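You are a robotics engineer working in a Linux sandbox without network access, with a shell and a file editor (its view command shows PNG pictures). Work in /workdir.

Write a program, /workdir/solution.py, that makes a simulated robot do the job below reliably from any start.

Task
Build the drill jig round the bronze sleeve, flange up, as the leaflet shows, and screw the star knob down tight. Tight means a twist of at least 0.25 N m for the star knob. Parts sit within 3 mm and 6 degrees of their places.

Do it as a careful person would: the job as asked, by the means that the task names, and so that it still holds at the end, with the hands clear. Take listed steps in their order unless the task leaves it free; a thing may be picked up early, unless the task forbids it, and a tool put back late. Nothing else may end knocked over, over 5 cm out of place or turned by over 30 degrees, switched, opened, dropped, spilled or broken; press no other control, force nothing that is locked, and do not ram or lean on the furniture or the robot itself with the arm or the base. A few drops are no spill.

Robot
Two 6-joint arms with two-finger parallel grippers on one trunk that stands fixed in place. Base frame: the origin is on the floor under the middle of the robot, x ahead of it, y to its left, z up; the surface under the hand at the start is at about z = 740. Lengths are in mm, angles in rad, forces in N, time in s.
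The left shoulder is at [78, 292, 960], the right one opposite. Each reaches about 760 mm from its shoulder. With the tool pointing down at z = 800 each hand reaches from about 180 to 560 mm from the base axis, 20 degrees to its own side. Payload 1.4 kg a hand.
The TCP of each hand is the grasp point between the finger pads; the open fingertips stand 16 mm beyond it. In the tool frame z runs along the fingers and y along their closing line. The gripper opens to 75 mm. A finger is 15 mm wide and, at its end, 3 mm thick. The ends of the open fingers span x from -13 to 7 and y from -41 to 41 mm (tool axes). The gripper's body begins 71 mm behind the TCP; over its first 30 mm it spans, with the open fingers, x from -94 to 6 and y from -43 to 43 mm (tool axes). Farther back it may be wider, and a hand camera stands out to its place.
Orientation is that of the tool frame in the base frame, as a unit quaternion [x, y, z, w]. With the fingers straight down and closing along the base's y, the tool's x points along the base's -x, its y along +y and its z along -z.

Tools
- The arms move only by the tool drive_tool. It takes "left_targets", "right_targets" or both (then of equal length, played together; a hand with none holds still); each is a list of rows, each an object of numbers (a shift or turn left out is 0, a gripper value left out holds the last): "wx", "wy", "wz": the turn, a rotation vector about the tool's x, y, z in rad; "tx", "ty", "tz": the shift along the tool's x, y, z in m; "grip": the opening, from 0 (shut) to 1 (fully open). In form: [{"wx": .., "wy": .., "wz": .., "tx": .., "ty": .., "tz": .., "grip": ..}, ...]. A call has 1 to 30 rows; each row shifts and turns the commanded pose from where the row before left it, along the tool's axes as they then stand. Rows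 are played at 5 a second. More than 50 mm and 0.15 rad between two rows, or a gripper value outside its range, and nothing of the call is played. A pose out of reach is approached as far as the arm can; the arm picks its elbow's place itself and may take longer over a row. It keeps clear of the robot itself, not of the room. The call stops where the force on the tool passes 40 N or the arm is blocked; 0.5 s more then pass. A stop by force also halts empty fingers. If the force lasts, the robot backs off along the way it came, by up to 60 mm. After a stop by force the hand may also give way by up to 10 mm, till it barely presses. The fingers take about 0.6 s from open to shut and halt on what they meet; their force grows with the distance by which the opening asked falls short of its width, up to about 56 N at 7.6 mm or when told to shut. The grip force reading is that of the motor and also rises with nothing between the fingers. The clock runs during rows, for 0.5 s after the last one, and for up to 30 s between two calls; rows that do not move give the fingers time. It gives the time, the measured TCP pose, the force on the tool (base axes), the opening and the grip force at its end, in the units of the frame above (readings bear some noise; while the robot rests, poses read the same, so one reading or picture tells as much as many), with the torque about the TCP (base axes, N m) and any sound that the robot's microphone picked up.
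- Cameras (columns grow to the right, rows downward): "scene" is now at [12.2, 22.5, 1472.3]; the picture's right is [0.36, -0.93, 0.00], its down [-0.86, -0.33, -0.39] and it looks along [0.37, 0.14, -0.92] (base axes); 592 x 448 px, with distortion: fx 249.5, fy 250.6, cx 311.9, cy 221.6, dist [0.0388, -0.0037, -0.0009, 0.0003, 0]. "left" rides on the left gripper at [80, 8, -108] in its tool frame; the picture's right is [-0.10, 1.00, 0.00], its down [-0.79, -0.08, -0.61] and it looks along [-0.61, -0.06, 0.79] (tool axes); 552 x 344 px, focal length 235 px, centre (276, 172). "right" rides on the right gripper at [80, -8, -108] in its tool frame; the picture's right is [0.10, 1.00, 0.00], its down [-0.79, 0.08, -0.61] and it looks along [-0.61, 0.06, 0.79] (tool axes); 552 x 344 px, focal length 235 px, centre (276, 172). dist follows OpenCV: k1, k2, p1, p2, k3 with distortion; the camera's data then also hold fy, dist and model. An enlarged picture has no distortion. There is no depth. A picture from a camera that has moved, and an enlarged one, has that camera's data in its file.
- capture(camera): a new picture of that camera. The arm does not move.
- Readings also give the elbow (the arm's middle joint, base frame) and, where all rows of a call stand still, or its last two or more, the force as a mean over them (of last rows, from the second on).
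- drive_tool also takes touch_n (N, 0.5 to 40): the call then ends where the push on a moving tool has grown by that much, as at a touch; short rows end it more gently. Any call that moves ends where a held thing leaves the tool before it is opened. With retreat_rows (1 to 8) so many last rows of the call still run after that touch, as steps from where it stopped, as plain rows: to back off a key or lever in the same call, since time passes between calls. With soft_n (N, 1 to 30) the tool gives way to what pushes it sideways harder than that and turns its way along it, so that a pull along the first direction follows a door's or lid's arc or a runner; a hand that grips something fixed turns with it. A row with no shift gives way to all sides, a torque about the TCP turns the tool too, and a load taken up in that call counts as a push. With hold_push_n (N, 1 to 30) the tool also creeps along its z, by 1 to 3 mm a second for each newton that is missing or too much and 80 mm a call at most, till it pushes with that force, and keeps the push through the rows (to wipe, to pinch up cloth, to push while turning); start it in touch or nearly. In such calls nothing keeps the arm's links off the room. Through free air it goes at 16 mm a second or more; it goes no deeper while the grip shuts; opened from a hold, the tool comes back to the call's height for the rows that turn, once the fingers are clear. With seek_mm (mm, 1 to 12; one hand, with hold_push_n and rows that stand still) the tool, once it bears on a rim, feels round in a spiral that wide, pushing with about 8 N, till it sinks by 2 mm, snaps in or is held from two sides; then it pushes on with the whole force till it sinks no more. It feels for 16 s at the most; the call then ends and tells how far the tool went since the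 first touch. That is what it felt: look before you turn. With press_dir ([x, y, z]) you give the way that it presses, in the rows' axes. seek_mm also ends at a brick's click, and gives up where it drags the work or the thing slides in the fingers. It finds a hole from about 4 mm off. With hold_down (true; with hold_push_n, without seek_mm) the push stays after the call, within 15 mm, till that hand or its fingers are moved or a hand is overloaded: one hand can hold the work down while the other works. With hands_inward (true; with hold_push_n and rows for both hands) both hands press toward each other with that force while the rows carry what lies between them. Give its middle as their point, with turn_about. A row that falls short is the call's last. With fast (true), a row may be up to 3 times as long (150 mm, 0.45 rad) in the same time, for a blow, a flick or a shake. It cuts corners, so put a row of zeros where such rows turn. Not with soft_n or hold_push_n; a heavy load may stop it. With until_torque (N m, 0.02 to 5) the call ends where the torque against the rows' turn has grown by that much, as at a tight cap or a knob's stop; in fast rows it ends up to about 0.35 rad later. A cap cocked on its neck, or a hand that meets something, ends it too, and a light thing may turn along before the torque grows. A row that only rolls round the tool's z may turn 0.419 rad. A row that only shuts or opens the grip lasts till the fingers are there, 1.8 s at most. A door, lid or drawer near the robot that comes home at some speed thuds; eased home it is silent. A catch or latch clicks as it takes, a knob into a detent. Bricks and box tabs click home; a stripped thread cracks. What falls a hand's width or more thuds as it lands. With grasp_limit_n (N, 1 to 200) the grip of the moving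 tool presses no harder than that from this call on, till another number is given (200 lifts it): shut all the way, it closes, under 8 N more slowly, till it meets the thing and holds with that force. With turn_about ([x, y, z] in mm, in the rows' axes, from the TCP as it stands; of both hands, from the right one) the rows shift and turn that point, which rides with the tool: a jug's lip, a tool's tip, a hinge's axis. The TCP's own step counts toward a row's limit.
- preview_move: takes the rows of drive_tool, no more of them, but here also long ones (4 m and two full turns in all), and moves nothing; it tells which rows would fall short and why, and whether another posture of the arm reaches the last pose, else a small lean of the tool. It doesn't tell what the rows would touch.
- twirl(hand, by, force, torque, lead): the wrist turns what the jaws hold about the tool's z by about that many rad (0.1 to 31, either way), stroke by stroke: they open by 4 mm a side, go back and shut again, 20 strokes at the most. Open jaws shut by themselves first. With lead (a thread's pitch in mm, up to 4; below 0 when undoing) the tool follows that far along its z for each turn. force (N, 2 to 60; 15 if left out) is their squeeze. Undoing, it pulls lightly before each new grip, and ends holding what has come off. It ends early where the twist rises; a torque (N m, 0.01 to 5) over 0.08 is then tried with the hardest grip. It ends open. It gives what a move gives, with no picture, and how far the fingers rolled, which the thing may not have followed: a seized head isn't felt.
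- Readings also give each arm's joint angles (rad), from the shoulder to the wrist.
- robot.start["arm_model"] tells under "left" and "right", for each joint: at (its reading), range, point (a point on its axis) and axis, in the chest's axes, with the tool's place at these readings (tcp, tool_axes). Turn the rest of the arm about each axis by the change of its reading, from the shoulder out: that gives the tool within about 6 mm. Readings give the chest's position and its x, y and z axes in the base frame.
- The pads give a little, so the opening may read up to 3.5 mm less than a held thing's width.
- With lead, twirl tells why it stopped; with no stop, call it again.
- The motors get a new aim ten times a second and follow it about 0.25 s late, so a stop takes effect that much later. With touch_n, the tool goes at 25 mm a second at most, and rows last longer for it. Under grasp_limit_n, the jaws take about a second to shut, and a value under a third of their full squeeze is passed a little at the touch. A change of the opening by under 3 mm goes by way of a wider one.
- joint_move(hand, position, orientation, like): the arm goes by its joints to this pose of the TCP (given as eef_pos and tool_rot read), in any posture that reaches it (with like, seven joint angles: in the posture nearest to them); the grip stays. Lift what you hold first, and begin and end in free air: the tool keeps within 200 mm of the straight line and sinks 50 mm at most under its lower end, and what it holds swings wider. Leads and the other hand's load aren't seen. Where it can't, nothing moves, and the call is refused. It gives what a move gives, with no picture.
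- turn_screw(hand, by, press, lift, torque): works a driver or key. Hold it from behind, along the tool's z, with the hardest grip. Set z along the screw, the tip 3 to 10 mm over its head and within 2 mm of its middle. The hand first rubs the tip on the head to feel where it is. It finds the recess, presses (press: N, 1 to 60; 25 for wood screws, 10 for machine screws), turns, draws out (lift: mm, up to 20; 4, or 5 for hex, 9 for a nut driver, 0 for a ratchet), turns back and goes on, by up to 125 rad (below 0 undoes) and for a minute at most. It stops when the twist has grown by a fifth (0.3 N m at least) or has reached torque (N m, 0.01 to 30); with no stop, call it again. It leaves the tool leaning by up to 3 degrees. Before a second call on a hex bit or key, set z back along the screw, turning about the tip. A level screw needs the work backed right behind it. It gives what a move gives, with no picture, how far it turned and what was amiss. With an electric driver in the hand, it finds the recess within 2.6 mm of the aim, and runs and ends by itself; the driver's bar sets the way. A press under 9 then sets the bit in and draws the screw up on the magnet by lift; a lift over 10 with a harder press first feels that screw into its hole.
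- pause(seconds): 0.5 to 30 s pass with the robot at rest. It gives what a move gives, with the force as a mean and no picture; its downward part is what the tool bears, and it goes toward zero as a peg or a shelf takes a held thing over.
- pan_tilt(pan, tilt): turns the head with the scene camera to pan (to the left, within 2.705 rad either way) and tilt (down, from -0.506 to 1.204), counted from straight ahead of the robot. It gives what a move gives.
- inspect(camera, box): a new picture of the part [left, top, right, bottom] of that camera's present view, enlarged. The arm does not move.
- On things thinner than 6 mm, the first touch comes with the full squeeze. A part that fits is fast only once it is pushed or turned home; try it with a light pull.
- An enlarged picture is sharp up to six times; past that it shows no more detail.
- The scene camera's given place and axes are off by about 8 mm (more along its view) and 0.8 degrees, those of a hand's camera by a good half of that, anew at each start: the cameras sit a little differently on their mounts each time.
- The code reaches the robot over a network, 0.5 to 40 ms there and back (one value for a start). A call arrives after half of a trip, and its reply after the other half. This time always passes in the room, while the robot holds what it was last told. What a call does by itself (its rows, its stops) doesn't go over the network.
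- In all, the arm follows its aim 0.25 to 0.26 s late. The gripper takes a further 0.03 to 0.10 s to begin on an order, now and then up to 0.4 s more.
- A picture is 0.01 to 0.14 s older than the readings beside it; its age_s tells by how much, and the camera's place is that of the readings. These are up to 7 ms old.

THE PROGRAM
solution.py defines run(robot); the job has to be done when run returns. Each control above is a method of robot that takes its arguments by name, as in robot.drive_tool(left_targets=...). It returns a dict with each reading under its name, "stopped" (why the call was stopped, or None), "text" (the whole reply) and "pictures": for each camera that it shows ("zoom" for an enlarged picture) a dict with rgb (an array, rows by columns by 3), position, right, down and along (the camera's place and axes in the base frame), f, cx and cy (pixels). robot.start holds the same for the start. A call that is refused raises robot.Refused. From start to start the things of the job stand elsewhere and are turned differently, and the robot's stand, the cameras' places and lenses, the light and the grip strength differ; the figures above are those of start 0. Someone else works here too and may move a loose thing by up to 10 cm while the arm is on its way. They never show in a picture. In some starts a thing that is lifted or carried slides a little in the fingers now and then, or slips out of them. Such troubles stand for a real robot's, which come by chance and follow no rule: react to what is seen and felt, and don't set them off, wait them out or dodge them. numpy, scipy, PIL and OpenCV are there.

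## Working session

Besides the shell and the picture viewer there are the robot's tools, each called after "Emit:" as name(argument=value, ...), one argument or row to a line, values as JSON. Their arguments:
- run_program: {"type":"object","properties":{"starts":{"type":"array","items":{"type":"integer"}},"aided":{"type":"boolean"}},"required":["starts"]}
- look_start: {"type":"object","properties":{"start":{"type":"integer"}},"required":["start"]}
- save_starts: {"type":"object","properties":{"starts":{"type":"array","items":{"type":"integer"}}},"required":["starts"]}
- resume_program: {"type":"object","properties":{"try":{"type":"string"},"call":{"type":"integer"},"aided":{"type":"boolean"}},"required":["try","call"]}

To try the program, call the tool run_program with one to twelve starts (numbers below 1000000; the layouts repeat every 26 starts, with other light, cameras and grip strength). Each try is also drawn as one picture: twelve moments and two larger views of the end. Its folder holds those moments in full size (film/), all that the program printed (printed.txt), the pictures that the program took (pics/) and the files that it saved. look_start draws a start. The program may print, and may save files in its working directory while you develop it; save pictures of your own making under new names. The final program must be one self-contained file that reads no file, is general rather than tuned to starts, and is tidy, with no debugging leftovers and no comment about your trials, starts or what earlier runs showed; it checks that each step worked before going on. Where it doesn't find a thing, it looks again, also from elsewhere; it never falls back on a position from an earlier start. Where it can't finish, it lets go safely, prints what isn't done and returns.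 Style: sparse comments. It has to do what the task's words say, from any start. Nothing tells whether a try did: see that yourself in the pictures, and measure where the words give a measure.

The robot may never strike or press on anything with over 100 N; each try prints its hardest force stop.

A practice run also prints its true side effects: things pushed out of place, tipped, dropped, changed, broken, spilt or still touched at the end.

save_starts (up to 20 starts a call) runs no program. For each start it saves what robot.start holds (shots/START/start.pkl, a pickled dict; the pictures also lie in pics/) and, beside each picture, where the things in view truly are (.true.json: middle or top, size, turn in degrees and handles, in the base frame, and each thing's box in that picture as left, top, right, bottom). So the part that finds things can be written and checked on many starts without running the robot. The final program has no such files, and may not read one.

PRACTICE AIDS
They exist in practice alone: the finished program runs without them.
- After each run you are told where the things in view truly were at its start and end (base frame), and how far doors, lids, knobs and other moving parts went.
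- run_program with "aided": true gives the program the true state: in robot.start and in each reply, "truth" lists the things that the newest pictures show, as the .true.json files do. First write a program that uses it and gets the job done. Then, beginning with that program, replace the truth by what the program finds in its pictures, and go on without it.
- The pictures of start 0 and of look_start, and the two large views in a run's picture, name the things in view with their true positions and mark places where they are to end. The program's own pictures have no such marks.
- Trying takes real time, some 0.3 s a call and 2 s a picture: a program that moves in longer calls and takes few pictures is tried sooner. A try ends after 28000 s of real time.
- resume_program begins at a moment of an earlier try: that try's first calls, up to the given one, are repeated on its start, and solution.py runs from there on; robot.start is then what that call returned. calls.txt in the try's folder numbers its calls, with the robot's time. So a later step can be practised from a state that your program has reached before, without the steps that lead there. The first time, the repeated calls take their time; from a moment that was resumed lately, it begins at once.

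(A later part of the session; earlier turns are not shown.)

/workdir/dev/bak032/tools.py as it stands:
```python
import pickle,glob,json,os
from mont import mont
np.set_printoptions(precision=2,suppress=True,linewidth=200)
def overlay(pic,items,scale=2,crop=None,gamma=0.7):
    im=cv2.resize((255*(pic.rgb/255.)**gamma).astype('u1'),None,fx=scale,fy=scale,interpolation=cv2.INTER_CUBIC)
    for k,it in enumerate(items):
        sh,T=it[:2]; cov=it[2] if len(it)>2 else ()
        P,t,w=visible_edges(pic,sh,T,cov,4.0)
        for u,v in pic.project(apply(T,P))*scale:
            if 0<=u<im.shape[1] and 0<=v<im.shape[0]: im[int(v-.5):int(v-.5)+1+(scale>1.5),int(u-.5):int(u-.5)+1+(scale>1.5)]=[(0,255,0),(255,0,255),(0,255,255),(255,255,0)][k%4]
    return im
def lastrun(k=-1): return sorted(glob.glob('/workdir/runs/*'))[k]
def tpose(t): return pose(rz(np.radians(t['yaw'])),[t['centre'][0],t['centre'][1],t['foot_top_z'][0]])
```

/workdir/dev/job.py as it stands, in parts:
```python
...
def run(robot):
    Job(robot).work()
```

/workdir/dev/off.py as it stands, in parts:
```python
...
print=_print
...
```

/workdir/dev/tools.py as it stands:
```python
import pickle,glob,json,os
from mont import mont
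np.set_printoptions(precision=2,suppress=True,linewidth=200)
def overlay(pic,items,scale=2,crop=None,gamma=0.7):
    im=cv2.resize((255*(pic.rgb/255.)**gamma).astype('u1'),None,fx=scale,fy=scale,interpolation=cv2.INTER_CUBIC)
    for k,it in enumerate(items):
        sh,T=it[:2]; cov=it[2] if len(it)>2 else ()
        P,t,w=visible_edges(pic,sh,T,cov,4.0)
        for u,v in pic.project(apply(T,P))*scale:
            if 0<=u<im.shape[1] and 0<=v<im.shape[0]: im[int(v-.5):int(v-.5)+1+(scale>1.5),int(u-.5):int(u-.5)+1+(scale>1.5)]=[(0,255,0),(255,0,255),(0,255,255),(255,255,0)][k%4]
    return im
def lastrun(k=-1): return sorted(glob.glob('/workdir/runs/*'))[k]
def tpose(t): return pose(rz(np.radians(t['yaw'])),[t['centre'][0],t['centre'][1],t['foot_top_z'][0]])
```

```bash
cd /workdir/runs/037_start272 && ls -la . pics film | head -60; cat printed.txt; echo ---; cat log.txt; echo ---; cat calls.txt
```

```text
.:
total 1004
drwxr-xr-x   4 agent agent   4096 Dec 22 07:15 .
drwxr-xr-x 114 agent agent   4096 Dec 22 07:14 ..
-rw-r--r--   1 agent agent    219 Jan  1  1970 calls.txt
drwxr-xr-x   2 agent agent   4096 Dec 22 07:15 film
-rw-r--r--   1 agent agent 885098 Jan  1  1970 film.png
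drwxr-xr-x   2 agent agent   4096 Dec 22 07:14 pics
-rw-r--r--   1 agent agent      0 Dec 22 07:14 printed.txt
-rw-r--r--   1 agent agent 115458 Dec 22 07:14 solution.py

film:
total 2392
drwxr-xr-x 2 agent agent   4096 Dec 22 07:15 .
drwxr-xr-x 4 agent agent   4096 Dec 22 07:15 ..
-rw-r--r-- 1 agent agent 209271 Jan  1  1970 00_0s.png
-rw-r--r-- 1 agent agent 209271 Jan  1  1970 01_0s.png
-rw-r--r-- 1 agent agent 192045 Jan  1  1970 02_7s.png
-rw-r--r-- 1 agent agent 192045 Jan  1  1970 03_7s.png
-rw-r--r-- 1 agent agent 192045 Jan  1  1970 04_7s.png
-rw-r--r-- 1 agent agent 192045 Jan  1  1970 05_7s.png
-rw-r--r-- 1 agent agent 206450 Jan  1  1970 06_8s.png
-rw-r--r-- 1 agent agent 206450 Jan  1  1970 07_8s.png
-rw-r--r-- 1 agent agent 206450 Jan  1  1970 08_8s.png
-rw-r--r-- 1 agent agent 206450 Jan  1  1970 09_8s.png
-rw-r--r-- 1 agent agent 203490 Jan  1  1970 10_8s.png
-rw-r--r-- 1 agent agent 203490 Jan  1  1970 11_8s.png

pics:
total 3788
drwxr-xr-x 2 agent agent   4096 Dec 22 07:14 .
drwxr-xr-x 4 agent agent   4096 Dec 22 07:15 ..
-rw-r--r-- 1 agent agent    196 Jan  1  1970 000_left.json
-rw-r--r-- 1 agent agent 221467 Jan  1  1970 000_left.png
-rw-r--r-- 1 agent agent    198 Jan  1  1970 000_right.json
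-rw-r--r-- 1 agent agent 225295 Jan  1  1970 000_right.png
-rw-r--r-- 1 agent agent    272 Jan  1  1970 000_scene.json
-rw-r--r-- 1 agent agent 325220 Jan  1  1970 000_scene.png
-rw-r--r-- 1 agent agent    272 Jan  1  1970 005_scene.json
-rw-r--r-- 1 agent agent 320461 Jan  1  1970 005_scene.png
-rw-r--r-- 1 agent agent    192 Jan  1  1970 006_zoom.json
-rw-r--r-- 1 agent agent 326132 Jan  1  1970 006_zoom.png
-rw-r--r-- 1 agent agent    194 Jan  1  1970 007_zoom.json
-rw-r--r-- 1 agent agent 279709 Jan  1  1970 007_zoom.png
-rw-r--r-- 1 agent agent    193 Jan  1  1970 008_zoom.json
-rw-r--r-- 1 agent agent 284296 Jan  1  1970 008_zoom.png
-rw-r--r-- 1 agent agent    192 Jan  1  1970 009_zoom.json
-rw-r--r-- 1 agent agent 298003 Jan  1  1970 009_zoom.png
-rw-r--r-- 1 agent agent    192 Jan  1  1970 010_zoom.json
-rw-r--r-- 1 agent agent 301317 Jan  1  1970 010_zoom.png
-rw-r--r-- 1 agent agent    195 Jan  1  1970 011_zoom.json
-rw-r--r-- 1 agent agent 277345 Jan  1  1970 011_zoom.png
-rw-r--r-- 1 agent agent    193 Jan  1  1970 012_zoom.json
-rw-r--r-- 1 agent agent 308125 Jan  1  1970 012_zoom.png
-rw-r--r-- 1 agent agent    194 Jan  1  1970 013_zoom.json
-rw-r--r-- 1 agent agent 325052 Jan  1  1970 013_zoom.png
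-rw-r--r-- 1 agent agent    194 Jan  1  1970 014_zoom.json
-rw-r--r-- 1 agent agent 292226 Jan  1  1970 014_zoom.png
---
---
1 3.8 s drive_tool
2 6.8 s drive_tool
3 7.9 s pan_tilt
4 7.9 s capture
5 8.0 s inspect
6 8.0 s inspect
7 8.1 s inspect
8 8.1 s inspect
9 8.2 s inspect
10 8.2 s inspect
11 8.3 s inspect
12 8.3 s inspect
13 8.4 s inspectcat: log.txt: No such file or directory
```

```bash
cd /workdir/runs && grep -n -B14 -A14 "^STOP.*force\|^STOP.*blocked" 037_start276/log.txt | cut -c1-220; grep -c ORDER 037_*/log.txt; grep -h "^STOP" 037_*/log.txt | grep -v "torque" | cut -c1-200
```

```text
91-  load 0.70 233 [-0.31 -0.19 -0.13] [-0.13  0.41  0.03] 20.0
92-  jig 0.76 535 [-1.79  0.43  1.  ] [-0.14  0.16]
93-  part at [ 1.13 -0.28 23.64] [-0.25  0.33  0.21]
94-  jig 0.75 534 [-0.16 -0.3   0.16] [-0.1   0.17]
95-  part at [ 0.71  0.13 24.42] [-0.13  0.15  0.15]
96-  pushed [-0.33  0.16 -5.76] [2.3, -0.7, -1.4] [-0.81  0.  ]
97-  seat push 2 [-0.17  0.25 -1.02]
98-  jig 0.78 399 [-0.33  0.5  -0.25] [-0.16  0.23]
99-  seen 0.70 168 [ 0.16 -0.04 -0.25] 2
100-drag plate left cost 2.5 [-73.91  30.61   0.  ] [ 0.34 -0.05 -0.94] []
101-  locate plate 0.85 408 [621.09 220.37 742.36] [2.75 0.01 2.61] 
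102-  locate plate 0.81 402 [621.2  219.05 742.89] [ 0.11 -1.32  0.53] 
103-  locate plate 0.82 364 [621.2  218.61 743.01] [ 0.   -0.44  0.12] 
104-  pressed [-2.76  1.43 -1.05]
105:STOP 601.2 stopped in row 20 (left hand): the force on the tool passed its limit at 40 N (the readings are from after the stop); the commanded pose is now the measured one []
106-  dragged [-53.87  17.76  -9.61]
107-STOCK [('leaflet', 739, 148), ('base', 401, 201), ('holder', 503, -116), ('plate', 613, 217), ('knob', 680, -80), ('collar', 488, 50), ('bush', 484, 109), ('bush', 361, 12)] missing []
108-drag plate left cost 2.3 [-77.78  77.78   0.  ] [ 0.4  -0.25 -0.88] []
109-  locate plate 0.84 495 [609.63 220.96 741.81] [-3.61  4.1   2.11] 
110-  locate plate 0.87 622 [609.91 223.33 742.91] [0.27 2.37 1.11] 
111-  locate plate 0.89 610 [609.4  222.51 742.96] [-0.51 -0.82  0.05] 
112-  pressed [-2.93  0.73 -4.98]
113-  dragged [-88.11  82.51  -5.69]
114-STOCK [('leaflet', 739, 148), ('base', 401, 201), ('holder', 503, -116), ('plate', 525, 296), ('knob', 680, -80), ('collar', 488, 50), ('bush', 484, 109), ('bush', 361, 12)] missing []
115-  locate plate 0.83 396 [521.68 301.06 741.54] [-3.71  4.58  2.11] 
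116-plate left cost 0.5 [10.  0.] False t 723.3
117-  locate plate 0.81 461 [521.71 301.42 742.23] [0.04 0.36 0.69] 
118-  locate plate 0.77 485 [521.98 300.21 742.78] [ 0.26 -1.21  0.55] 
119-  at grasp [-0.87  0.58 -0.92]
037_start270/log.txt:0
037_start271/log.txt:0
037_start273/log.txt:0
037_start274/log.txt:0
037_start275/log.txt:0
037_start276/log.txt:0
037_start277/log.txt:0
037_start278/log.txt:2
037_start279/log.txt:0
037_start280/log.txt:0
037_start281/log.txt:0
STOP 1304.0 stopped in row 2 (left hand): the held thing left the tool; the commanded pose is now the measured one []
STOP 601.2 stopped in row 20 (left hand): the force on the tool passed its limit at 40 N (the readings are from after the stop); the commanded pose is now the measured one []
STOP 1013.6 stopped in row 2 (left hand): the held thing left the tool; the commanded pose is now the measured one []
```

```bash
cd /workdir/dev && cat sv2.py sv3.py; cat see.py; free -m; nproc
```

```text
exec(open('off.py').read())
import glob,re,os
def surveys(run):
    fs=sorted(glob.glob(run+'/pics/*_zoom.json'),key=lambda f:int(os.path.basename(f).split('_')[0])); out=[]; last=None
    for f in fs:
        d=json.load(open(f)); n=int(os.path.basename(f).split('_')[0])
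        if d['position'][2]<1400: continue
        if last is None or n!=last+1: out.append([])
        last=n; out[-1].append((f,d))
    return out
def pics_of(s): return [Picture({**d,'rgb':cv2.imread(f[:-5]+'.png')[...,::-1].copy()}) for f,d in s]
if __name__=='__main__':
  for run in sys.argv[1:]:
    run='/workdir/runs/'+run; k=int(run.split('start')[1])%26
    t0=time.time(); LOG.clear()
    p=TopView(pics_of(surveys(run)[0]),None); tab=p.table(); lf=p.leaflet(tab)
    class RR: start={h+k:v for h,y in (('left',1),('right',-1)) for k,v in (('_tool_rot',Rot.from_matrix(tool_axes(.8*y,.1)).as_quat()),('_eef_pos',[215,520*y,1000]),('_gripper_width',75))}
    hands=[Thing('hand',Arm(RR,h).pose(),hand_shape(75)) for h in SIDE]
    want=['base','holder','plate','sleeve','knob','ring','pillar','pillar','collar','bush','bush']
    th=p.things(tab,lf,want,[],hands)
    miss=list(want)
    for t in th: miss.remove(t.kind)
    print(run[14:],'%.0fs'%(time.time()-t0),len(lf),'MISSING' if miss else '',miss,[t.kind for t in th if not t.standing()],' '.join('%s:%.2f/%.2f%s'%(l[0][:3],l[1],l[5],'' if l[4]>.9 else '(%.1f)'%(l[4])) for l in LOG if l[1]>.4 and l[5]>.15),flush=True)
exec(open('sv2.py').read().split("if __name__")[0])
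run='/workdir/runs/033_start48'; S=surveys(run)
class RR: start={h+k:v for h,y in (('left',1),('right',-1)) for k,v in (('_tool_rot',Rot.from_matrix(tool_axes(.8*y,.1)).as_quat()),('_eef_pos',[215,520*y,1000]),('_gripper_width',75))}
hands=[Thing('hand',Arm(RR,h).pose(),hand_shape(75)) for h in SIDE]
print(len(S))
for k in (2,4):
    LOG.clear(); p=TopView(pics_of(S[k]),None); tab=p.table(); lf=p.leaflet(tab)
    b=Thing('base',pose(rz(np.radians(-18)),[415,-231,740]),built(2))
    th=p.things(tab,lf,['base','holder','plate','knob','pillar','pillar','collar','bush','bush'],[b],hands)
    print([(t.kind,*t.T[:2,3].round(),t.standing()) for t in th if t.kind=='pillar'],len(th)); print([l for l in LOG if l[0]=='pillar'])


# ---- Finding things on the table ----

# Log brightness and log colour ratios (red, blue to green), all relative to the wooden table.
TINTS = {"wood": (0, 0, 0), "shade": (-0.6, 0, 0.03), "green": (-0.3, -0.34, 0.18), "black": (-0.9, -0.19, 0.35),
         "bronze": (-0.4, 0.21, -0.23), "gold": (-0.45, 0.04, -0.55), "blue": (-0.33, -0.6, 0.85),
         "steel": (-0.15, -0.18, 0.3), "red": (-0.55, 0.85, 0.19), "white": (0.18, -0.14, 0.2)}
# Per kind: its tints, the thinnest and the least of them that counts (mm, square mm), the tilts it can lie at.
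Look = namedtuple("Look", "tints thinnest least tilts")
LOOKS = {"base": Look(["green"], 9, 2500, ()), "holder": Look(["white", "steel"], 25, 4000, ()),
         "plate": Look(["blue"], 5, 2000, ()), "sleeve": Look(["bronze", "gold"], 9, 900, (1.33, np.pi)),
         "knob": Look(["red"], 5, 300, (0.94, 1.57, np.pi)), "ring": Look(["black"], 4, 250, (1.57,)),
         "pillar": Look(["steel", "white"], 3, 300, (1.57, 1.36)),
         "collar": Look(["steel", "white", "black"], 2, 120, (1.57,)), "bush": Look(["gold"], 2, 40, (1.57, np.pi))}
REVERSIBLE = ("ring", "pillar", "collar")
SWIVELS = {"knob": (0, -0.26, 0.26, 0.52), "plate": (0, -0.12, 0.12), "base": (0, -0.12, 0.12)}
SCENE_DOUBT, ASTRAY = 14.0, 100.0
MIDDLE = np.array([[[280, -300]], [[600, -300]], [[600, 400]], [[280, 400]]], np.float32)


def yaw_of(T):
    return np.arctan2(-T[0, 1], T[1, 1])


def upright(T, z=TABLE):
    return pose(rz(yaw_of(T)), [T[0, 3], T[1, 3], z])


class Thing:
    """Something on the table; `doubt` is how many mm its place may be off."""

    def __init__(self, kind, T, shape=None):
        self.kind, self.shape, self.T, self.doubt = kind, shape or SHAPES[kind], T, SCENE_DOUBT
        self.width, self.tips, self.period = GRIPS.get(kind, (0, 0, np.pi))

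    def points(self):
        return apply(self.T, self.shape.skin)

    def middle(self):
        return apply(self.T, UP * self.shape.height / 2)

    def standing(self):
        return self.T[2, 2] > 0.95

    def lying(self):
        return abs(self.T[2, 2]) < 0.95

    def level(self):
        """Its pose with the y axis level, and without the small tilt that a fit leaves."""
        axis = self.T[:3, 2]
        if self.lying():
            return pose(rz(np.arctan2(axis[1], axis[0])) @ ry(np.arccos(axis[2])), self.T[:3, 3])
        return upright(self.T, self.T[2, 3]) @ pose(ry(np.pi * (axis[2] < 0)))

    def turns(self):
        """The turns of its level frame that leave it the same to the fingers."""
        if not self.lying():
            return [pose(rz(a)) for a in np.arange(0, 6.28, self.period or np.pi / 12)]
        ends = [np.eye(4)] + [pose(ry(np.pi), self.shape.height * UP)] * (self.kind in REVERSIBLE)
        return [end @ pose(rz(a)) for end in ends for a in (0, np.pi)]

    def gape(self, spare):
        return min(self.width + spare + 5 * (self.kind == "knob" and self.lying()), 75)


def resting(shape, xy, yaw, tilt=0.0, level=TABLE, spin=0.0):
    """The shape lying on the level with its middle over xy."""
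    R = rz(yaw) @ ry(tilt) @ rz(spin)
    return pose(R, np.r_[xy - R[:2, 2] * shape.height / 2, level - (shape.skin @ R[2]).min() * bool(tilt)])


def settled(shape, T, tilt):
    """Where a part that is let go of at T comes to rest at that tilt."""
    low = apply(T, shape.skin)[:, 2].min()
    if not tilt:
        return upright(T, min(T[2, 3], low))
    return resting(shape, apply(T, UP * shape.height / 2)[:2], np.arctan2(T[1, 2], T[0, 2]), tilt, low, np.pi / 6)


def fallen_fit(pic, kind, xy, levels, radius, covers):
    """The best fit of a part that lies or stands on its head near xy."""
    shape, fits = SHAPES[kind], [NO_FIT]
    for tilt in LOOKS[kind].tilts:
        yaws = np.arange(0, 1.0 if kind == "knob" else 0.1, 0.26) if tilt == np.pi else np.arange(0, 6.2, np.pi / 12)
        yaws = yaws[:12] if kind in REVERSIBLE and tilt == 1.57 else yaws
        poses = [resting(shape, xy, a, tilt, z, np.pi / 6) for z in levels for a in yaws]
        give = 0.015 if tilt == np.pi else 0.06
        fits.append(search(pic, shape, poses, radius, [radius, radius, 6, give, give, 0.2], covers, slack=0.004))
    return max(fits, key=lambda f: f.support)


class TopView:
    """Pictures taken from one place, merged into a view straight down and sorted by tint."""

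    def __init__(self, pics, table, low=(130, -700), high=(900, 780), scale=0.8):
        eye, self.scale = pics[0].place[:3, 3], scale
        cols, rows = (np.subtract(high, low)[::-1] / scale).astype(int)
        self.pic = Picture({"rgb": np.zeros((rows, cols, 3), np.uint8), "f": (eye[2] - TABLE) / scale,
                            "cx": (high[1] - eye[1]) / scale, "cy": (high[0] - eye[0]) / scale,
                            "right": [0, -1, 0], "down": [-1, 0, 0], "along": -UP, "position": eye})
        self.ground = self.pic.on_level(np.dstack(np.meshgrid(np.arange(cols), np.arange(rows))) + 0.5, TABLE)
        for pic in pics:
            uv = pic.project(self.ground)
            inside = pic.inside(uv, 2)
            self.pic.rgb[inside] = cv2.remap(pic.rgb, (uv - 0.5).astype(np.float32), None, cv2.INTER_LINEAR)[inside]
        c = self.pic.channels(0.8)
        top = c[self.free(MIDDLE if table is None else table, [])][::5]
        if len(top) > 100:
            yellowish = np.percentile(top[:, 2], 25)
            c = c - np.median(top[np.abs(top[:, 2] - yellowish) <= 0.1], 0)
        self.tint = np.argmin([np.square(c - np.float32(t)) @ np.float32([0.04, 1, 1]) for t in TINTS.values()], 0)

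    def mask(self, *tints):
        return np.isin(self.tint, [list(TINTS).index(t) for t in tints])

    def blobs(self, mask, thinnest, least):
        """Table points of each large patch of the mask, the largest first."""
        disc = cv2.getStructuringElement(cv2.MORPH_ELLIPSE, (int(thinnest / self.scale) | 1,) * 2)
        mask = cv2.morphologyEx(mask.astype(np.uint8), cv2.MORPH_CLOSE, np.ones((3, 3), np.uint8))
        _, index, stats, _ = cv2.connectedComponentsWithStats(cv2.morphologyEx(mask, cv2.MORPH_OPEN, disc))
        order = [k for k in np.argsort(-stats[:, 4]) if k and stats[k, 4] * self.scale ** 2 > least]
        return [self.ground[index == k] for k in order[:8]]

    def table(self):
        """The table's outline."""
        patches = self.blobs(self.mask("wood", "shade"), 9, 30000)
        if not patches:
            raise Setback("the table is not seen")
        return cv2.convexHull(np.vstack(patches)[::7, :2].astype(np.float32))

    def free(self, table, things):
        """Where the picture shows the table top, well clear of the things."""
        mask = np.zeros(self.ground.shape[:2], np.uint8)
        cv2.fillConvexPoly(mask, self.pic.project(np.c_[table[:, 0], np.full(len(table), TABLE)]).astype(np.int32), 1)
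        mask = (cv2.erode(mask, np.ones((7, 7), np.uint8)) > 0) & self.pic.rgb.any(2)
        for thing in things:
            mask &= ~self.silhouette(thing, 20.0)
        return mask

    def silhouette(self, thing, margin):
        mask, uv, back = np.zeros(self.ground.shape[:2], bool), self.pic.project(thing.points()), inv(thing.T)
        (u0, v0), (u1, v1) = np.clip([uv.min(0) - 12 - 2 * margin, uv.max(0) + 12 + 2 * margin], 0, 4000).astype(int)
        ground = self.ground[v0:v1, u0:u1]
        hidden = thing.shape.hides(apply(back, self.pic.place[:3, 3]), apply(back, ground.reshape(-1, 3)), margin)
        mask[v0:v1, u0:u1] = hidden.reshape(ground.shape[:2])
        return mask

    def jig_mask(self, jig, tints):
        """Where the picture shows the jig's stud, or one of its parts that has one of these tints."""
        pieces = [Thing(step.kind, jig.T @ pose(p=[step.x, 0, step.seat])) for step in jig.shape.steps
                  if set(tints) & set(LOOKS[step.kind].tints)]
        return np.any([self.silhouette(t, 3.5) for t in pieces + [Thing("stud", jig.T, STUD)]], 0)

    def leaflet(self, table):
        """The stand with the leaflet, from the foot of the one large patch that is no wood."""
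        shape = SHAPES["leaflet"]
        for patch in self.blobs(self.free(table, []) & ~self.mask("wood", "shade"), 60, 30000):
            if np.ptp(patch[:, 1]) > 350 and patch[:, 0].min() > 450:
                foot = patch[patch[:, 0] < patch[:, 0].min() + 90].mean(0) - [45, 0, 0]
                poses = [pose(rz(a), foot) for a in np.arange(-0.4, 0.41, 0.04)]
                fit = search(self.pic, shape, poses, 110, [30, 30, 0.01, 1e-4, 1e-4, 0.1], reach=14)
                return [Thing("leaflet", fit.T)]
        return []

    def things(self, table, known, wanted, hints, hands):
        """The wanted things (a list of kinds) that the picture shows beside the known ones; hints were seen before."""
        free, found = self.free(table, hands + [t for t in known if t.kind == "leaflet"]), []
        masks = [(t, self.silhouette(t, 2.5)) for t in known]
        for kind, look in LOOKS.items():
            if kind not in wanted:
                continue
            earlier = [t for t in hints if t.kind == kind]
            shape = earlier[0].shape if earlier else SHAPES[kind]
            hiding = [(t.shape, t.T, 1.0) for t in known + found + hands]
            fits = [(0.1, search(self.pic, shape, [t.T], 30, [30, 30, 6, 0.01, 0.01, 0.1], hiding))
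                    for t in earlier if t.doubt < ASTRAY and not (kind == "pillar" and t.standing())]
            for holder in [t for t in known + found if t.kind == "holder" and kind == "pillar"]:
                fits += [(0.1, search(self.pic, shape, [T], 4, [3, 3, 2, 0.015, 0.015, 1e-4], hiding, 4, 1))
                         for T in (holder.T @ pose(p=[x, 0, 6]) for x in HOLDER_X)]
            if sum(f.support > 0.6 for _, f in fits) < wanted.count(kind):
                mask = free & self.mask(*look.tints)
                for thing, taken in masks:
                    mask &= ~(self.jig_mask(thing, look.tints) if thing.kind == "base" else taken)
                fits += [(0.0, self.fit_patch(kind, shape, patch, hiding, earlier))
                         for patch in self.blobs(mask, look.thinnest, look.least)
                         if len(patch) * self.scale ** 2 < 30 * look.least]
            rated = [(self.rate(thing, fit, hiding), bonus, thing)
                     for bonus, fit in fits for thing in [Thing(kind, fit.T, shape)]]
            for score, bonus, thing in sorted(rated, key=lambda r: -r[0] - r[1]):
                own = self.silhouette(thing, 0.0)
                apart = all(np.linalg.norm(thing.middle() - t.middle()) > 15
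                            and (t.kind != kind or taken[own].sum() < 0.6 * own.sum()) for t, taken in masks)
                lacking = [t.kind for t in found].count(kind) < wanted.count(kind)
                if score > 0.5 - 0.1 * thing.lying() and apart and lacking:
                    masks.append((thing, self.silhouette(thing, 2.5)))
                    found.append(thing)
        return found

    def rate(self, thing, fit, hiding):
        """Slide the thing along the line of sight on to the table; how well edges and tints bear it out."""
        eye, low = self.pic.place[:3, 3], thing.points()[:, 2].min() - 6 * (thing.kind == "pillar" and thing.standing())
        thing.T = shifted(thing.T, (thing.T[:3, 3] - eye) * (TABLE - low) / (low - eye[2]))
        tinted = ~self.mask("wood", "shade") if thing.kind == "base" else self.mask(*LOOKS[thing.kind].tints)
        own, band = self.silhouette(thing, -1.0), self.silhouette(thing, 7.0) & ~self.silhouette(thing, 2.0)
        shares = []
        for part in (own, band):
            points = self.pic.on_level(np.argwhere(part)[:, ::-1] + 0.5, thing.middle()[2] + 5)
            shown = ~np.any([shape.hides(apply(inv(T), eye), apply(inv(T), points), 1.0) for shape, T, _ in hiding], 0)
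            shares.append((tinted[part] & shown).sum() / (shown.sum() + 0.15 * len(points) + 1))
        contrast = shares[0] - shares[1] * (not thing.standing())
        LOG.append((thing.kind, round(fit.support, 2), fit.seen, fit.T[:3, 3].round(), round(fit.T[2, 2], 1), contrast))  #D
        return (fit.support - 0.1 * (not thing.standing())) * min(1, contrast / 0.4) * (fit.seen > 15)

    def fit_patch(self, kind, shape, patch, hiding, earlier):
        """The best fit of a thing, standing or fallen, to a patch of its tint."""
        centre, (a, b), angle = cv2.minAreaRect(patch[:, :2].astype(np.float32))
        yaw = np.radians(angle + 90 * (a < b))
        height = 15 if kind == "base" else 10 if kind == "pillar" else 0.6 * shape.height
        xy = self.pic.on_level(self.pic.project(np.r_[centre, TABLE]), TABLE + height)[:2]
        along = yaw + np.array([0, -0.1, 0.1])
        yaws = {"knob": np.arange(0, 1, 0.26), "plate": along, "holder": along,
                "base": yaw + np.array([0, -0.15, 0.15, -0.3, 0.3])}.get(kind, [0.0])
        if kind == "base" and earlier:
            yaws = yaw_of(earlier[0].T) + np.arange(-1.5, 1.51, 0.125)
        radius = 45 if kind in ("base", "holder", "pillar") else 16
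        spread = [radius, radius, 6, 0.01, 0.01, 0.2 if len(yaws) > 1 else 1e-4]
        best = search(self.pic, shape, [resting(shape, xy, a) for a in yaws], radius, spread, hiding)
        if best.support < 0.72 or kind == "pillar":
            fallen = fallen_fit(self.pic, kind, xy, [TABLE], radius, hiding)
            best = fallen if fallen.support > best.support + (-0.04 if kind == "pillar" else 0.04) else best
        return best
               total        used        free      shared  buff/cache   available
Mem:            3987         297        3764          13          98        3689
Swap:              0           0           0
2
```

View /workdir/runs/037_start272/pics/006_zoom.png

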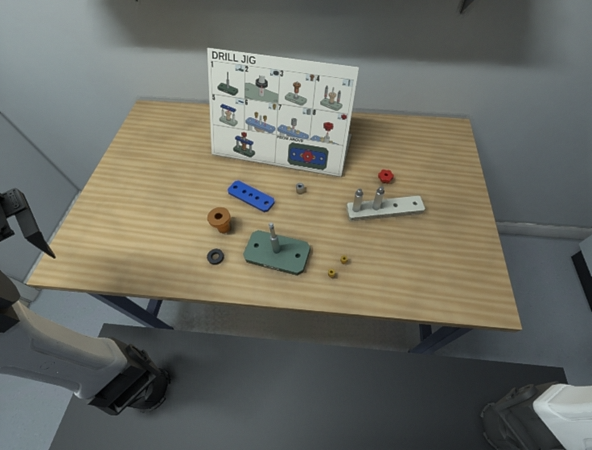

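```bash
cd /workdir/dev && cat off.py; /usr/bin/time -v python3 sv2.py 037_start272 2>&1 | egrep "start|Maximum res|Elapsed|Error|signal|Exit" ; python3 - <<'EOF'
import subprocess,resource,time
for r in ('037_start272','037_start270','037_start273'):
    t=time.time(); o=subprocess.run(['python3','sv2.py',r],capture_output=True,text=True)
    print(o.returncode,o.stdout[:300],o.stderr[-300:],resource.getrusage(resource.RUSAGE_CHILDREN).ru_maxrss/1024,'MB',time.time()-t)
EOF
```

```text
import json,sys,time
src=''.join(open(f).read() for f in open('files.txt').read().split()); exec(src)
print=_print
class R: start={h+k:v for h,y in (('left',450),('right',-450)) for k,v in (('_tool_rot',[0,1,0,0]),('_eef_pos',[210,y,1000]),('_gripper_width',75))}
def layout(k):
    T=json.load(open(f'/workdir/shots/{k}/pics/000_scene.true.json'))['things']
    if k:
        L=pickle.load(open(f'/workdir/runs/011_start{k}/log.pkl','rb'))
        T=max((e['truth'] for e in L if e.get('truth')),key=len) if isinstance(L,list) else T
    return [Thing(KIND[t['name']], pose(rz(np.radians(t['yaw'])), [*t['centre'][:2], t['foot_top_z'][0]])) for t in T if t['name'] in KIND]
exec(open('tools.py').read())
def load(k):
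    L=pickle.load(open(f'/workdir/runs/011_start{k}/log.pkl','rb'))
    return [Picture(e['pic']) for e in L if e['tag'] in('wide','tile')]
0 037_start272 17s 1  [] [] bas:0.83/0.85 hol:0.74/0.74 pla:0.79/0.80 sle:0.76/0.87 kno:0.89/0.86 rin:0.56/0.15(0.0) rin:0.56/0.51(-0.0) rin:0.80/0.71 pil:0.79/0.66 pil:0.77/0.60 col:0.77/0.47 col:0.52/0.31(0.0) bus:0.73/0.85 bus:0.72/0.85
  483.296875 MB 18.117806673049927
0 037_start270 15s 1  [] [] bas:0.83/0.83 hol:0.73/0.87 pla:0.76/0.85 sle:0.72/0.87 kno:0.88/0.87 rin:0.79/0.68 pil:0.66/0.79 pil:0.71/0.72 col:0.76/0.61 col:0.58/0.22(0.0) bus:0.64/0.87 bus:0.70/0.85
  483.45703125 MB 15.303810596466064
0 037_start273 12s 1  [] [] bas:0.85/0.85 hol:0.69/0.87 pla:0.78/0.86 sle:0.67/0.87 kno:0.89/0.87 rin:0.81/0.66 pil:0.77/0.77 pil:0.78/0.65 col:0.72/0.58 bus:0.77/0.87 bus:0.79/0.86
  483.58203125 MB 12.555206298828125
```

```bash
cd /workdir/dev && cat vis.py; cat /sys/fs/cgroup/memory.max /sys/fs/cgroup/memory.peak /sys/fs/cgroup/memory.events 2>/dev/null; dmesg 2>/dev/null | tail
```

```text
# ---- Fitting shapes to pictures ----

EDGE_STEP = 0.035
LEVELS = np.array([[0, 0, 1.0], [0, 0, -1.0]])
# support: the share of the edges that the picture bears out; seen: how many edge points were in view.
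Fit = namedtuple("Fit", "T support seen cov")
NO_FIT = Fit(np.eye(4), 0.0, 0, None)


class Picture:
    """One picture; `place` is its camera's pose in whatever frame the things are given in."""

    def __init__(self, data):
        self.rgb = np.asarray(data["rgb"])
        self.f, self.centre = data["f"], np.array([data["cx"], data["cy"]])
        axes = np.array([data["right"], data["down"], data["along"]]).T
        self.place = pose(Rot.from_matrix(axes).as_matrix(), data["position"])
        self.size = np.array(self.rgb.shape[1::-1])
        self._channels, self._steps = {}, {}

    def project(self, P):
        c = (np.asarray(P, float) - self.place[:3, 3]) @ self.place[:3, :3]
        return self.centre + self.f * c[..., :2] / np.maximum(c[..., 2:], 1.0)

    def ray(self, uv):
        d = (np.asarray(uv, float) - self.centre) / self.f
        return np.concatenate([d, np.ones_like(d[..., :1])], -1) @ self.place[:3, :3].T

    def on_level(self, uv, z):
        d = self.ray(uv)
        return self.place[:3, 3] + d * ((z - self.place[2, 3]) / np.minimum(d[..., 2:], -1e-3))

    def inside(self, uv, border=0.0):
        return np.all((uv >= border + 0.5) & (uv <= self.size - border - 0.5), -1)

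    def channels(self, blur):
        """Log brightness and two log colour ratios."""
        if blur not in self._channels:
            v = np.log(cv2.GaussianBlur(self.rgb.astype(np.float32), (0, 0), blur) + 12.0)
            self._channels[blur] = np.dstack([v.mean(2), v[..., 0] - v[..., 1], v[..., 2] - v[..., 1]])
        return self._channels[blur]

    def steps(self, blur):
        """The structure tensor of the channels."""
        if blur not in self._steps:
            c = self.channels(blur)
            gx, gy = (cv2.Sobel(c, -1, *k, ksize=3, scale=np.hypot(blur, 0.8) / 8) for k in ((1, 0), (0, 1)))
            self._steps[blur] = np.dstack([(gx * gx).sum(2), 2 * (gx * gy).sum(2), (gy * gy).sum(2)])
        return self._steps[blur]

    def sample(self, image, uv):
        flat = (uv.reshape(-1, 2) - 0.5).astype(np.float32)
        n = len(flat)
        flat = np.vstack([flat, np.zeros((-n % 1024, 2), np.float32)]).reshape(-1, 1024, 2)
        out = cv2.remap(image, flat, None, cv2.INTER_LINEAR, borderMode=cv2.BORDER_REPLICATE)
        return out.reshape(-1, *image.shape[2:])[:n].reshape(*uv.shape[:-1], *image.shape[2:])


def span_in_planes(eye, d, normals, offsets):
    """Where the rays eye + t d lie inside a convex body."""
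    rate = d @ normals.T
    rate = np.where(np.abs(rate) < 1e-9, 1e-9, rate)
    t = (offsets - normals @ eye) / rate
    return np.where(rate < 0, t, -np.inf).max(1), np.where(rate > 0, t, np.inf).min(1)


def span_in_tube(eye, d, xy, r):
    o = eye[:2] - xy
    a = (d[:, :2] ** 2).sum(1) + 1e-12
    b = d[:, :2] @ o
    disc = b * b - a * (o @ o - r * r)
    root = np.sqrt(np.maximum(disc, 0))
    return np.where(disc > 0, (-b - root) / a, np.inf), np.where(disc > 0, (-b + root) / a, -np.inf)


class Shape:
    """Edges and solid bodies of a thing, in its own frame."""

    def __init__(self, height=0.0):
        self.height = height
        self.circles, self.lines, self.tubes, self.bodies = [], [], [], []
        self.skin, self.steps = np.zeros((0, 3)), []

    def circle(self, r, z, weight=1.0, xy=(0, 0)):
        self.circles.append((np.array([*xy, z], float), r, weight))
        return self

    def outline(self, corners, z, weight=1.0):
        P = np.c_[corners, np.full(len(corners), z)]
        self.lines += [(a, b, weight) for a, b in zip(P, np.roll(P, -1, 0))]
        return self

    def tube(self, r, z0, z1, weight=1.0, bore=0.0, xy=(0, 0)):
        xy = np.array(xy, float)
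        self.tubes.append((xy, r, z0, z1, weight))
        self.bodies.append((LEVELS, np.array([z1, -z0]), (xy, r), [(xy, bore)] if bore else []))
        a = np.linspace(0, 2 * np.pi, max(10, int(r)), endpoint=False)
        return self.clothe(xy + r * np.c_[np.cos(a), np.sin(a)], z0, z1)

    def slab(self, corners, z0, z1, holes=()):
        side = np.roll(corners, -1, 0) - corners
        n = np.c_[side[:, 1], -side[:, 0], np.zeros(len(side))] / np.hypot(*side.T)[:, None]
        offsets = np.r_[(n[:, :2] * corners).sum(1), z1, -z0]
        self.bodies.append((np.vstack([n, LEVELS]), offsets, None, [(np.array(xy, float), r) for xy, r in holes]))
        rim = np.vstack([np.linspace(a, a + d, int(np.hypot(*d) / 8) + 1, endpoint=False)
                         for a, d in zip(corners, side)])
        return self.clothe(rim, z0, z1).clothe(np.vstack([rim[::2] * 0.66, rim[::3] * 0.33]), z1, z1)

    def clothe(self, rim, z0, z1):
        levels = np.linspace(z0, z1, int(np.ceil((z1 - z0) / 12)) + 1)
        self.skin = np.vstack([self.skin] + [np.c_[rim, np.full(len(rim), z)] for z in levels])
        return self

    def hull(self, points):
        planes = np.unique(ConvexHull(points).equations.round(4), axis=0)
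        self.bodies.append((planes[:, :3], -planes[:, 3], None, []))
        self.skin = np.vstack([self.skin, points])
        return self

    def add(self, other, shift):
        d = np.array(shift, float)
        self.circles += [(c + d, r, w) for c, r, w in other.circles]
        self.lines += [(a + d, b + d, w) for a, b, w in other.lines]
        self.tubes += [(xy + d[:2], r, z0 + d[2], z1 + d[2], w) for xy, r, z0, z1, w in other.tubes]
        self.bodies += [(n, o + n @ d, round_ and (round_[0] + d[:2], round_[1]), [(xy + d[:2], r) for xy, r in holes])
                        for n, o, round_, holes in other.bodies]
        self.skin = np.vstack([self.skin, other.skin + d])
        return self

    def distance(self, P):
        """A lower bound on how far the nearest of the points is from the solid."""
        best = np.inf
        for normals, offsets, round_, _ in self.bodies:
            d = (normals @ P.T - offsets[:, None]).max(0)
            if round_:
                d = np.maximum(d, np.hypot(*(P[:, :2] - round_[0]).T) - round_[1])
            best = min(best, d.min(initial=np.inf))
        return best

    def edges(self, eye, step):
        """Points, tangents and weights along all edges, and along the tubes' outlines as seen from eye."""
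        lines, out = list(self.lines), []
        for xy, r, z0, z1, weight in self.tubes:
            o = eye[:2] - xy
            if weight and np.hypot(*o) > r:
                for turn in (1, -1):
                    a = np.arctan2(o[1], o[0]) + turn * np.arccos(r / np.hypot(*o))
                    p = xy + r * np.array([np.cos(a), np.sin(a)])
                    lines.append((np.r_[p, z0], np.r_[p, z1], weight))
        for a, b, weight in lines:
            n = max(1, int(np.linalg.norm(b - a) / step))
            s = (np.arange(n)[:, None] + 0.5) / n
            out.append(np.c_[a + s * (b - a), np.tile(unit(b - a), (n, 1)), np.full(n, weight)])
        for c, r, weight in self.circles:
            a = np.linspace(0, 2 * np.pi, max(12, int(2 * np.pi * r / step)), endpoint=False)
            e = np.c_[np.cos(a), np.sin(a), 0 * a]
            out.append(np.c_[c + r * e, np.cross(UP, e), np.full(len(a), weight)])
        out = np.vstack(out)
        return out[:, :3], out[:, 3:6], out[:, 6]

    def hides(self, eye, P, grow=-0.15):
        d = P - eye
        hidden = np.zeros(len(P), bool)
        for normals, offsets, round_, holes in self.bodies:
            t0, t1 = span_in_planes(eye, d, normals, offsets + grow)
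            if round_:
                a, b = span_in_tube(eye, d, round_[0], round_[1] + grow)
                t0, t1 = np.maximum(t0, a), np.minimum(t1, b)
            t1 = np.minimum(t1, 1.0)
            hit = np.maximum(t0, 0.0) < t1
            for xy, r in holes:
                a, b = span_in_tube(eye, d, xy, r - grow)
                hit &= ~((a <= t0) & (b >= t1))
            hidden |= hit
        return hidden


def visible_edges(pic, shape, T, covers, spacing):
    """Edge points of the shape at T that no body of it or of covers (shape, pose, margin) hides."""
    eye = apply(inv(T), pic.place[:3, 3])
    mm_per_px = np.linalg.norm(eye - [0, 0, shape.height / 2]) / pic.f
    P, tangent, weight = shape.edges(eye, max(spacing * mm_per_px, 0.5))
    keep = ~shape.hides(eye, P)
    for other, U, margin in covers:
        back = inv(U)
        keep &= ~other.hides(apply(back, pic.place[:3, 3]), apply(back @ T, P), margin)
    return P[keep], tangent[keep], weight[keep]


def image_normals(pic, T, P, tangent):
    uv = pic.project(apply(T, P))
    t = pic.project(apply(T, P + 0.1 * tangent)) - uv
    t /= np.linalg.norm(t, axis=1, keepdims=True) + 1e-12
    return uv, np.c_[-t[:, 1], t[:, 0]]


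def edge_peaks(pic, uv, normal, reach, blur):
    """Offsets and strengths of the strongest colour steps across each model edge point."""
    pitch = max(0.5, blur / 2)
    s = np.arange(-reach - 2 * pitch, reach + 2.5 * pitch, pitch)
    along = np.c_[normal[:, 1], -normal[:, 0]]
    at = uv[:, None] + s[:, None] * normal[:, None]
    profile = sum(pic.sample(pic.channels(blur), at + k * blur * along[:, None]) for k in (-1.5, 0, 1.5)) / 3
    g = np.linalg.norm(profile[:, 2:] - profile[:, :-2], axis=2) * (np.hypot(blur, 0.8) / (2 * pitch))
    a, b, c = g[:, :-2], g[:, 1:-1], g[:, 2:]
    peak = np.where((b > a) & (b >= c), b, 0)
    offset = s[2:-2] + pitch * 0.5 * (a - c) / np.minimum(a - 2 * b + c, -1e-9)
    best = np.argsort(-peak, 1)[:, :4]
    peak = np.take_along_axis(peak, best, 1)
    return np.where(peak > 0, np.take_along_axis(offset, best, 1), 0), peak ** 2 / (peak ** 2 + EDGE_STEP ** 2)


def nudge(T, x, pivot):
    """Shift T by x[:3] and turn it by x[3:] about its own point pivot, all along its own axes."""
    R = rot(x[3:])
    return T @ pose(R, x[:3] + pivot - R @ pivot)


def fit_shape(pic, shape, T, spread, covers=(), reach=8.0, prior=None, axes=np.eye(3)):
    """Pose of the shape that lays its edges on the picture's edges, searching reach pixels wide.

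    spread: how far (mm, rad) it is expected from prior along and about axes."""
    prior = T if prior is None else prior
    pivot = np.array([0, 0, shape.height / 2])
    A = np.kron(np.eye(2), axes.T @ T[:3, :3]) / np.asarray(spread, float)[:, None]
    stiff = A.T @ A
    widths = [w for w in (reach, reach / 1.6, reach / 2.5, reach / 4, reach / 6) if w > 2.6] + [2.5, 2.0]
    for width in widths:
        blur = 2.5 if width > 12 else 1.5 if width > 5 else 0.8
        P, tangent, weight = visible_edges(pic, shape, T, covers, 4.0)
        uv, normal = image_normals(pic, T, P, tangent)
        ok = pic.inside(uv, 3)
        if ok.sum() < 3:
            return Fit(T, 0.0, 0, None)
        P, uv, normal, weight = P[ok], uv[ok], normal[ok], weight[ok]
        J = np.stack([((pic.project(apply(nudge(T, e, pivot), P)) - uv) * normal).sum(1) / 1e-3
                      for e in 1e-3 * np.eye(6)], 1)
        offset, strength = edge_peaks(pic, uv, normal, width, blur)
        D = inv(prior) @ T
        off_prior = np.r_[apply(D, pivot) - pivot, rotvec(D[:3, :3])]
        x = np.zeros(6)
        for sigma in np.geomspace(width / 2, max(width / 5, 0.5), 5):
            miss = offset - (J @ x)[:, None]
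            like = strength * np.exp(-0.5 * (miss / sigma) ** 2)
            share = like / (like.sum(1, keepdims=True) + 0.25) * weight[:, None] / (8 * sigma ** 2)
            H = J.T @ (J * share.sum(1)[:, None]) + stiff
            x = np.linalg.solve(H, J.T @ (share * offset).sum(1) - stiff @ off_prior)
        T = nudge(T, x, pivot)
    hit = (strength * np.exp(-0.5 * ((offset - (J @ x)[:, None]) / 0.9) ** 2)).max(1)
    return Fit(T, float(hit @ weight / weight.sum()), len(weight), np.linalg.inv(H))


def edge_score(pic, uv, normal, blur):
    """How strong the colour step across each point is, 0 to 1."""
    m = pic.sample(pic.steps(blur), uv)
    across = m[..., 0] * normal[:, 0] ** 2 + m[..., 1] * normal[:, 0] * normal[:, 1] + m[..., 2] * normal[:, 1] ** 2
    along = m[..., 0] + m[..., 2] - across
    return np.maximum(across - 2 * along, 0) / (across + EDGE_STEP ** 2) * pic.inside(uv)


def scan(pic, shape, poses, radius, covers=(), keep=3):
    """Slide the shape level from each pose, up to radius; the places where its edges match best."""
    hits = []
    for T in poses:
        P, tangent, weight = visible_edges(pic, shape, T, covers, 3.0)
        if len(P) < 8:
            continue
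        pick = np.linspace(0, len(P) - 1, min(len(P), 120)).astype(int)
        P, weight = P[pick], weight[pick]
        normal = image_normals(pic, T, P, tangent[pick])[1]
        W = apply(T, P)
        mm_per_px = np.linalg.norm(W.mean(0) - pic.place[:3, 3]) / pic.f
        extent = np.ptp(pic.project(W), axis=0).max()
        blur = 2.5 if extent > 90 else 1.5 if extent > 35 else 0.8
        step = max(1.2 * blur * mm_per_px, radius / 45)
        g = np.arange(-int(radius / step), int(radius / step) + 1) * step
        shifts = np.stack([*np.meshgrid(g, g, indexing="ij"), np.zeros((len(g),) * 2)], -1)
        score = np.float32(edge_score(pic, pic.project(W + shifts[:, :, None]), normal, blur) @ weight / weight.sum())
        tops = np.argwhere(score >= cv2.dilate(score, np.ones((5, 5), np.uint8)))
        for i, j in tops[np.argsort(-score[tuple(tops.T)])[:keep]]:
            hits.append((score[i, j], pose(T[:3, :3], T[:3, 3] + shifts[i, j])))
    return sorted(hits, key=lambda h: -h[0])[:keep]


def search(pic, shape, poses, radius, spread, covers=(), reach=8.0, keep=3, slack=0.0):
    """The best fit from the first pose and from the best places within radius of all.

    slack: what each mm costs that its lowest point ends above or below that of the first pose."""
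    starts = poses[:1] + [T for _, T in scan(pic, shape, poses, radius, covers, keep)]
    level = apply(poses[0], shape.skin)[:, 2].min()
    return max((fit_shape(pic, shape, T, spread, covers, reach) for T in starts),
               key=lambda f: f.support - slack * abs(apply(f.T, shape.skin)[:, 2].min() - level))
```

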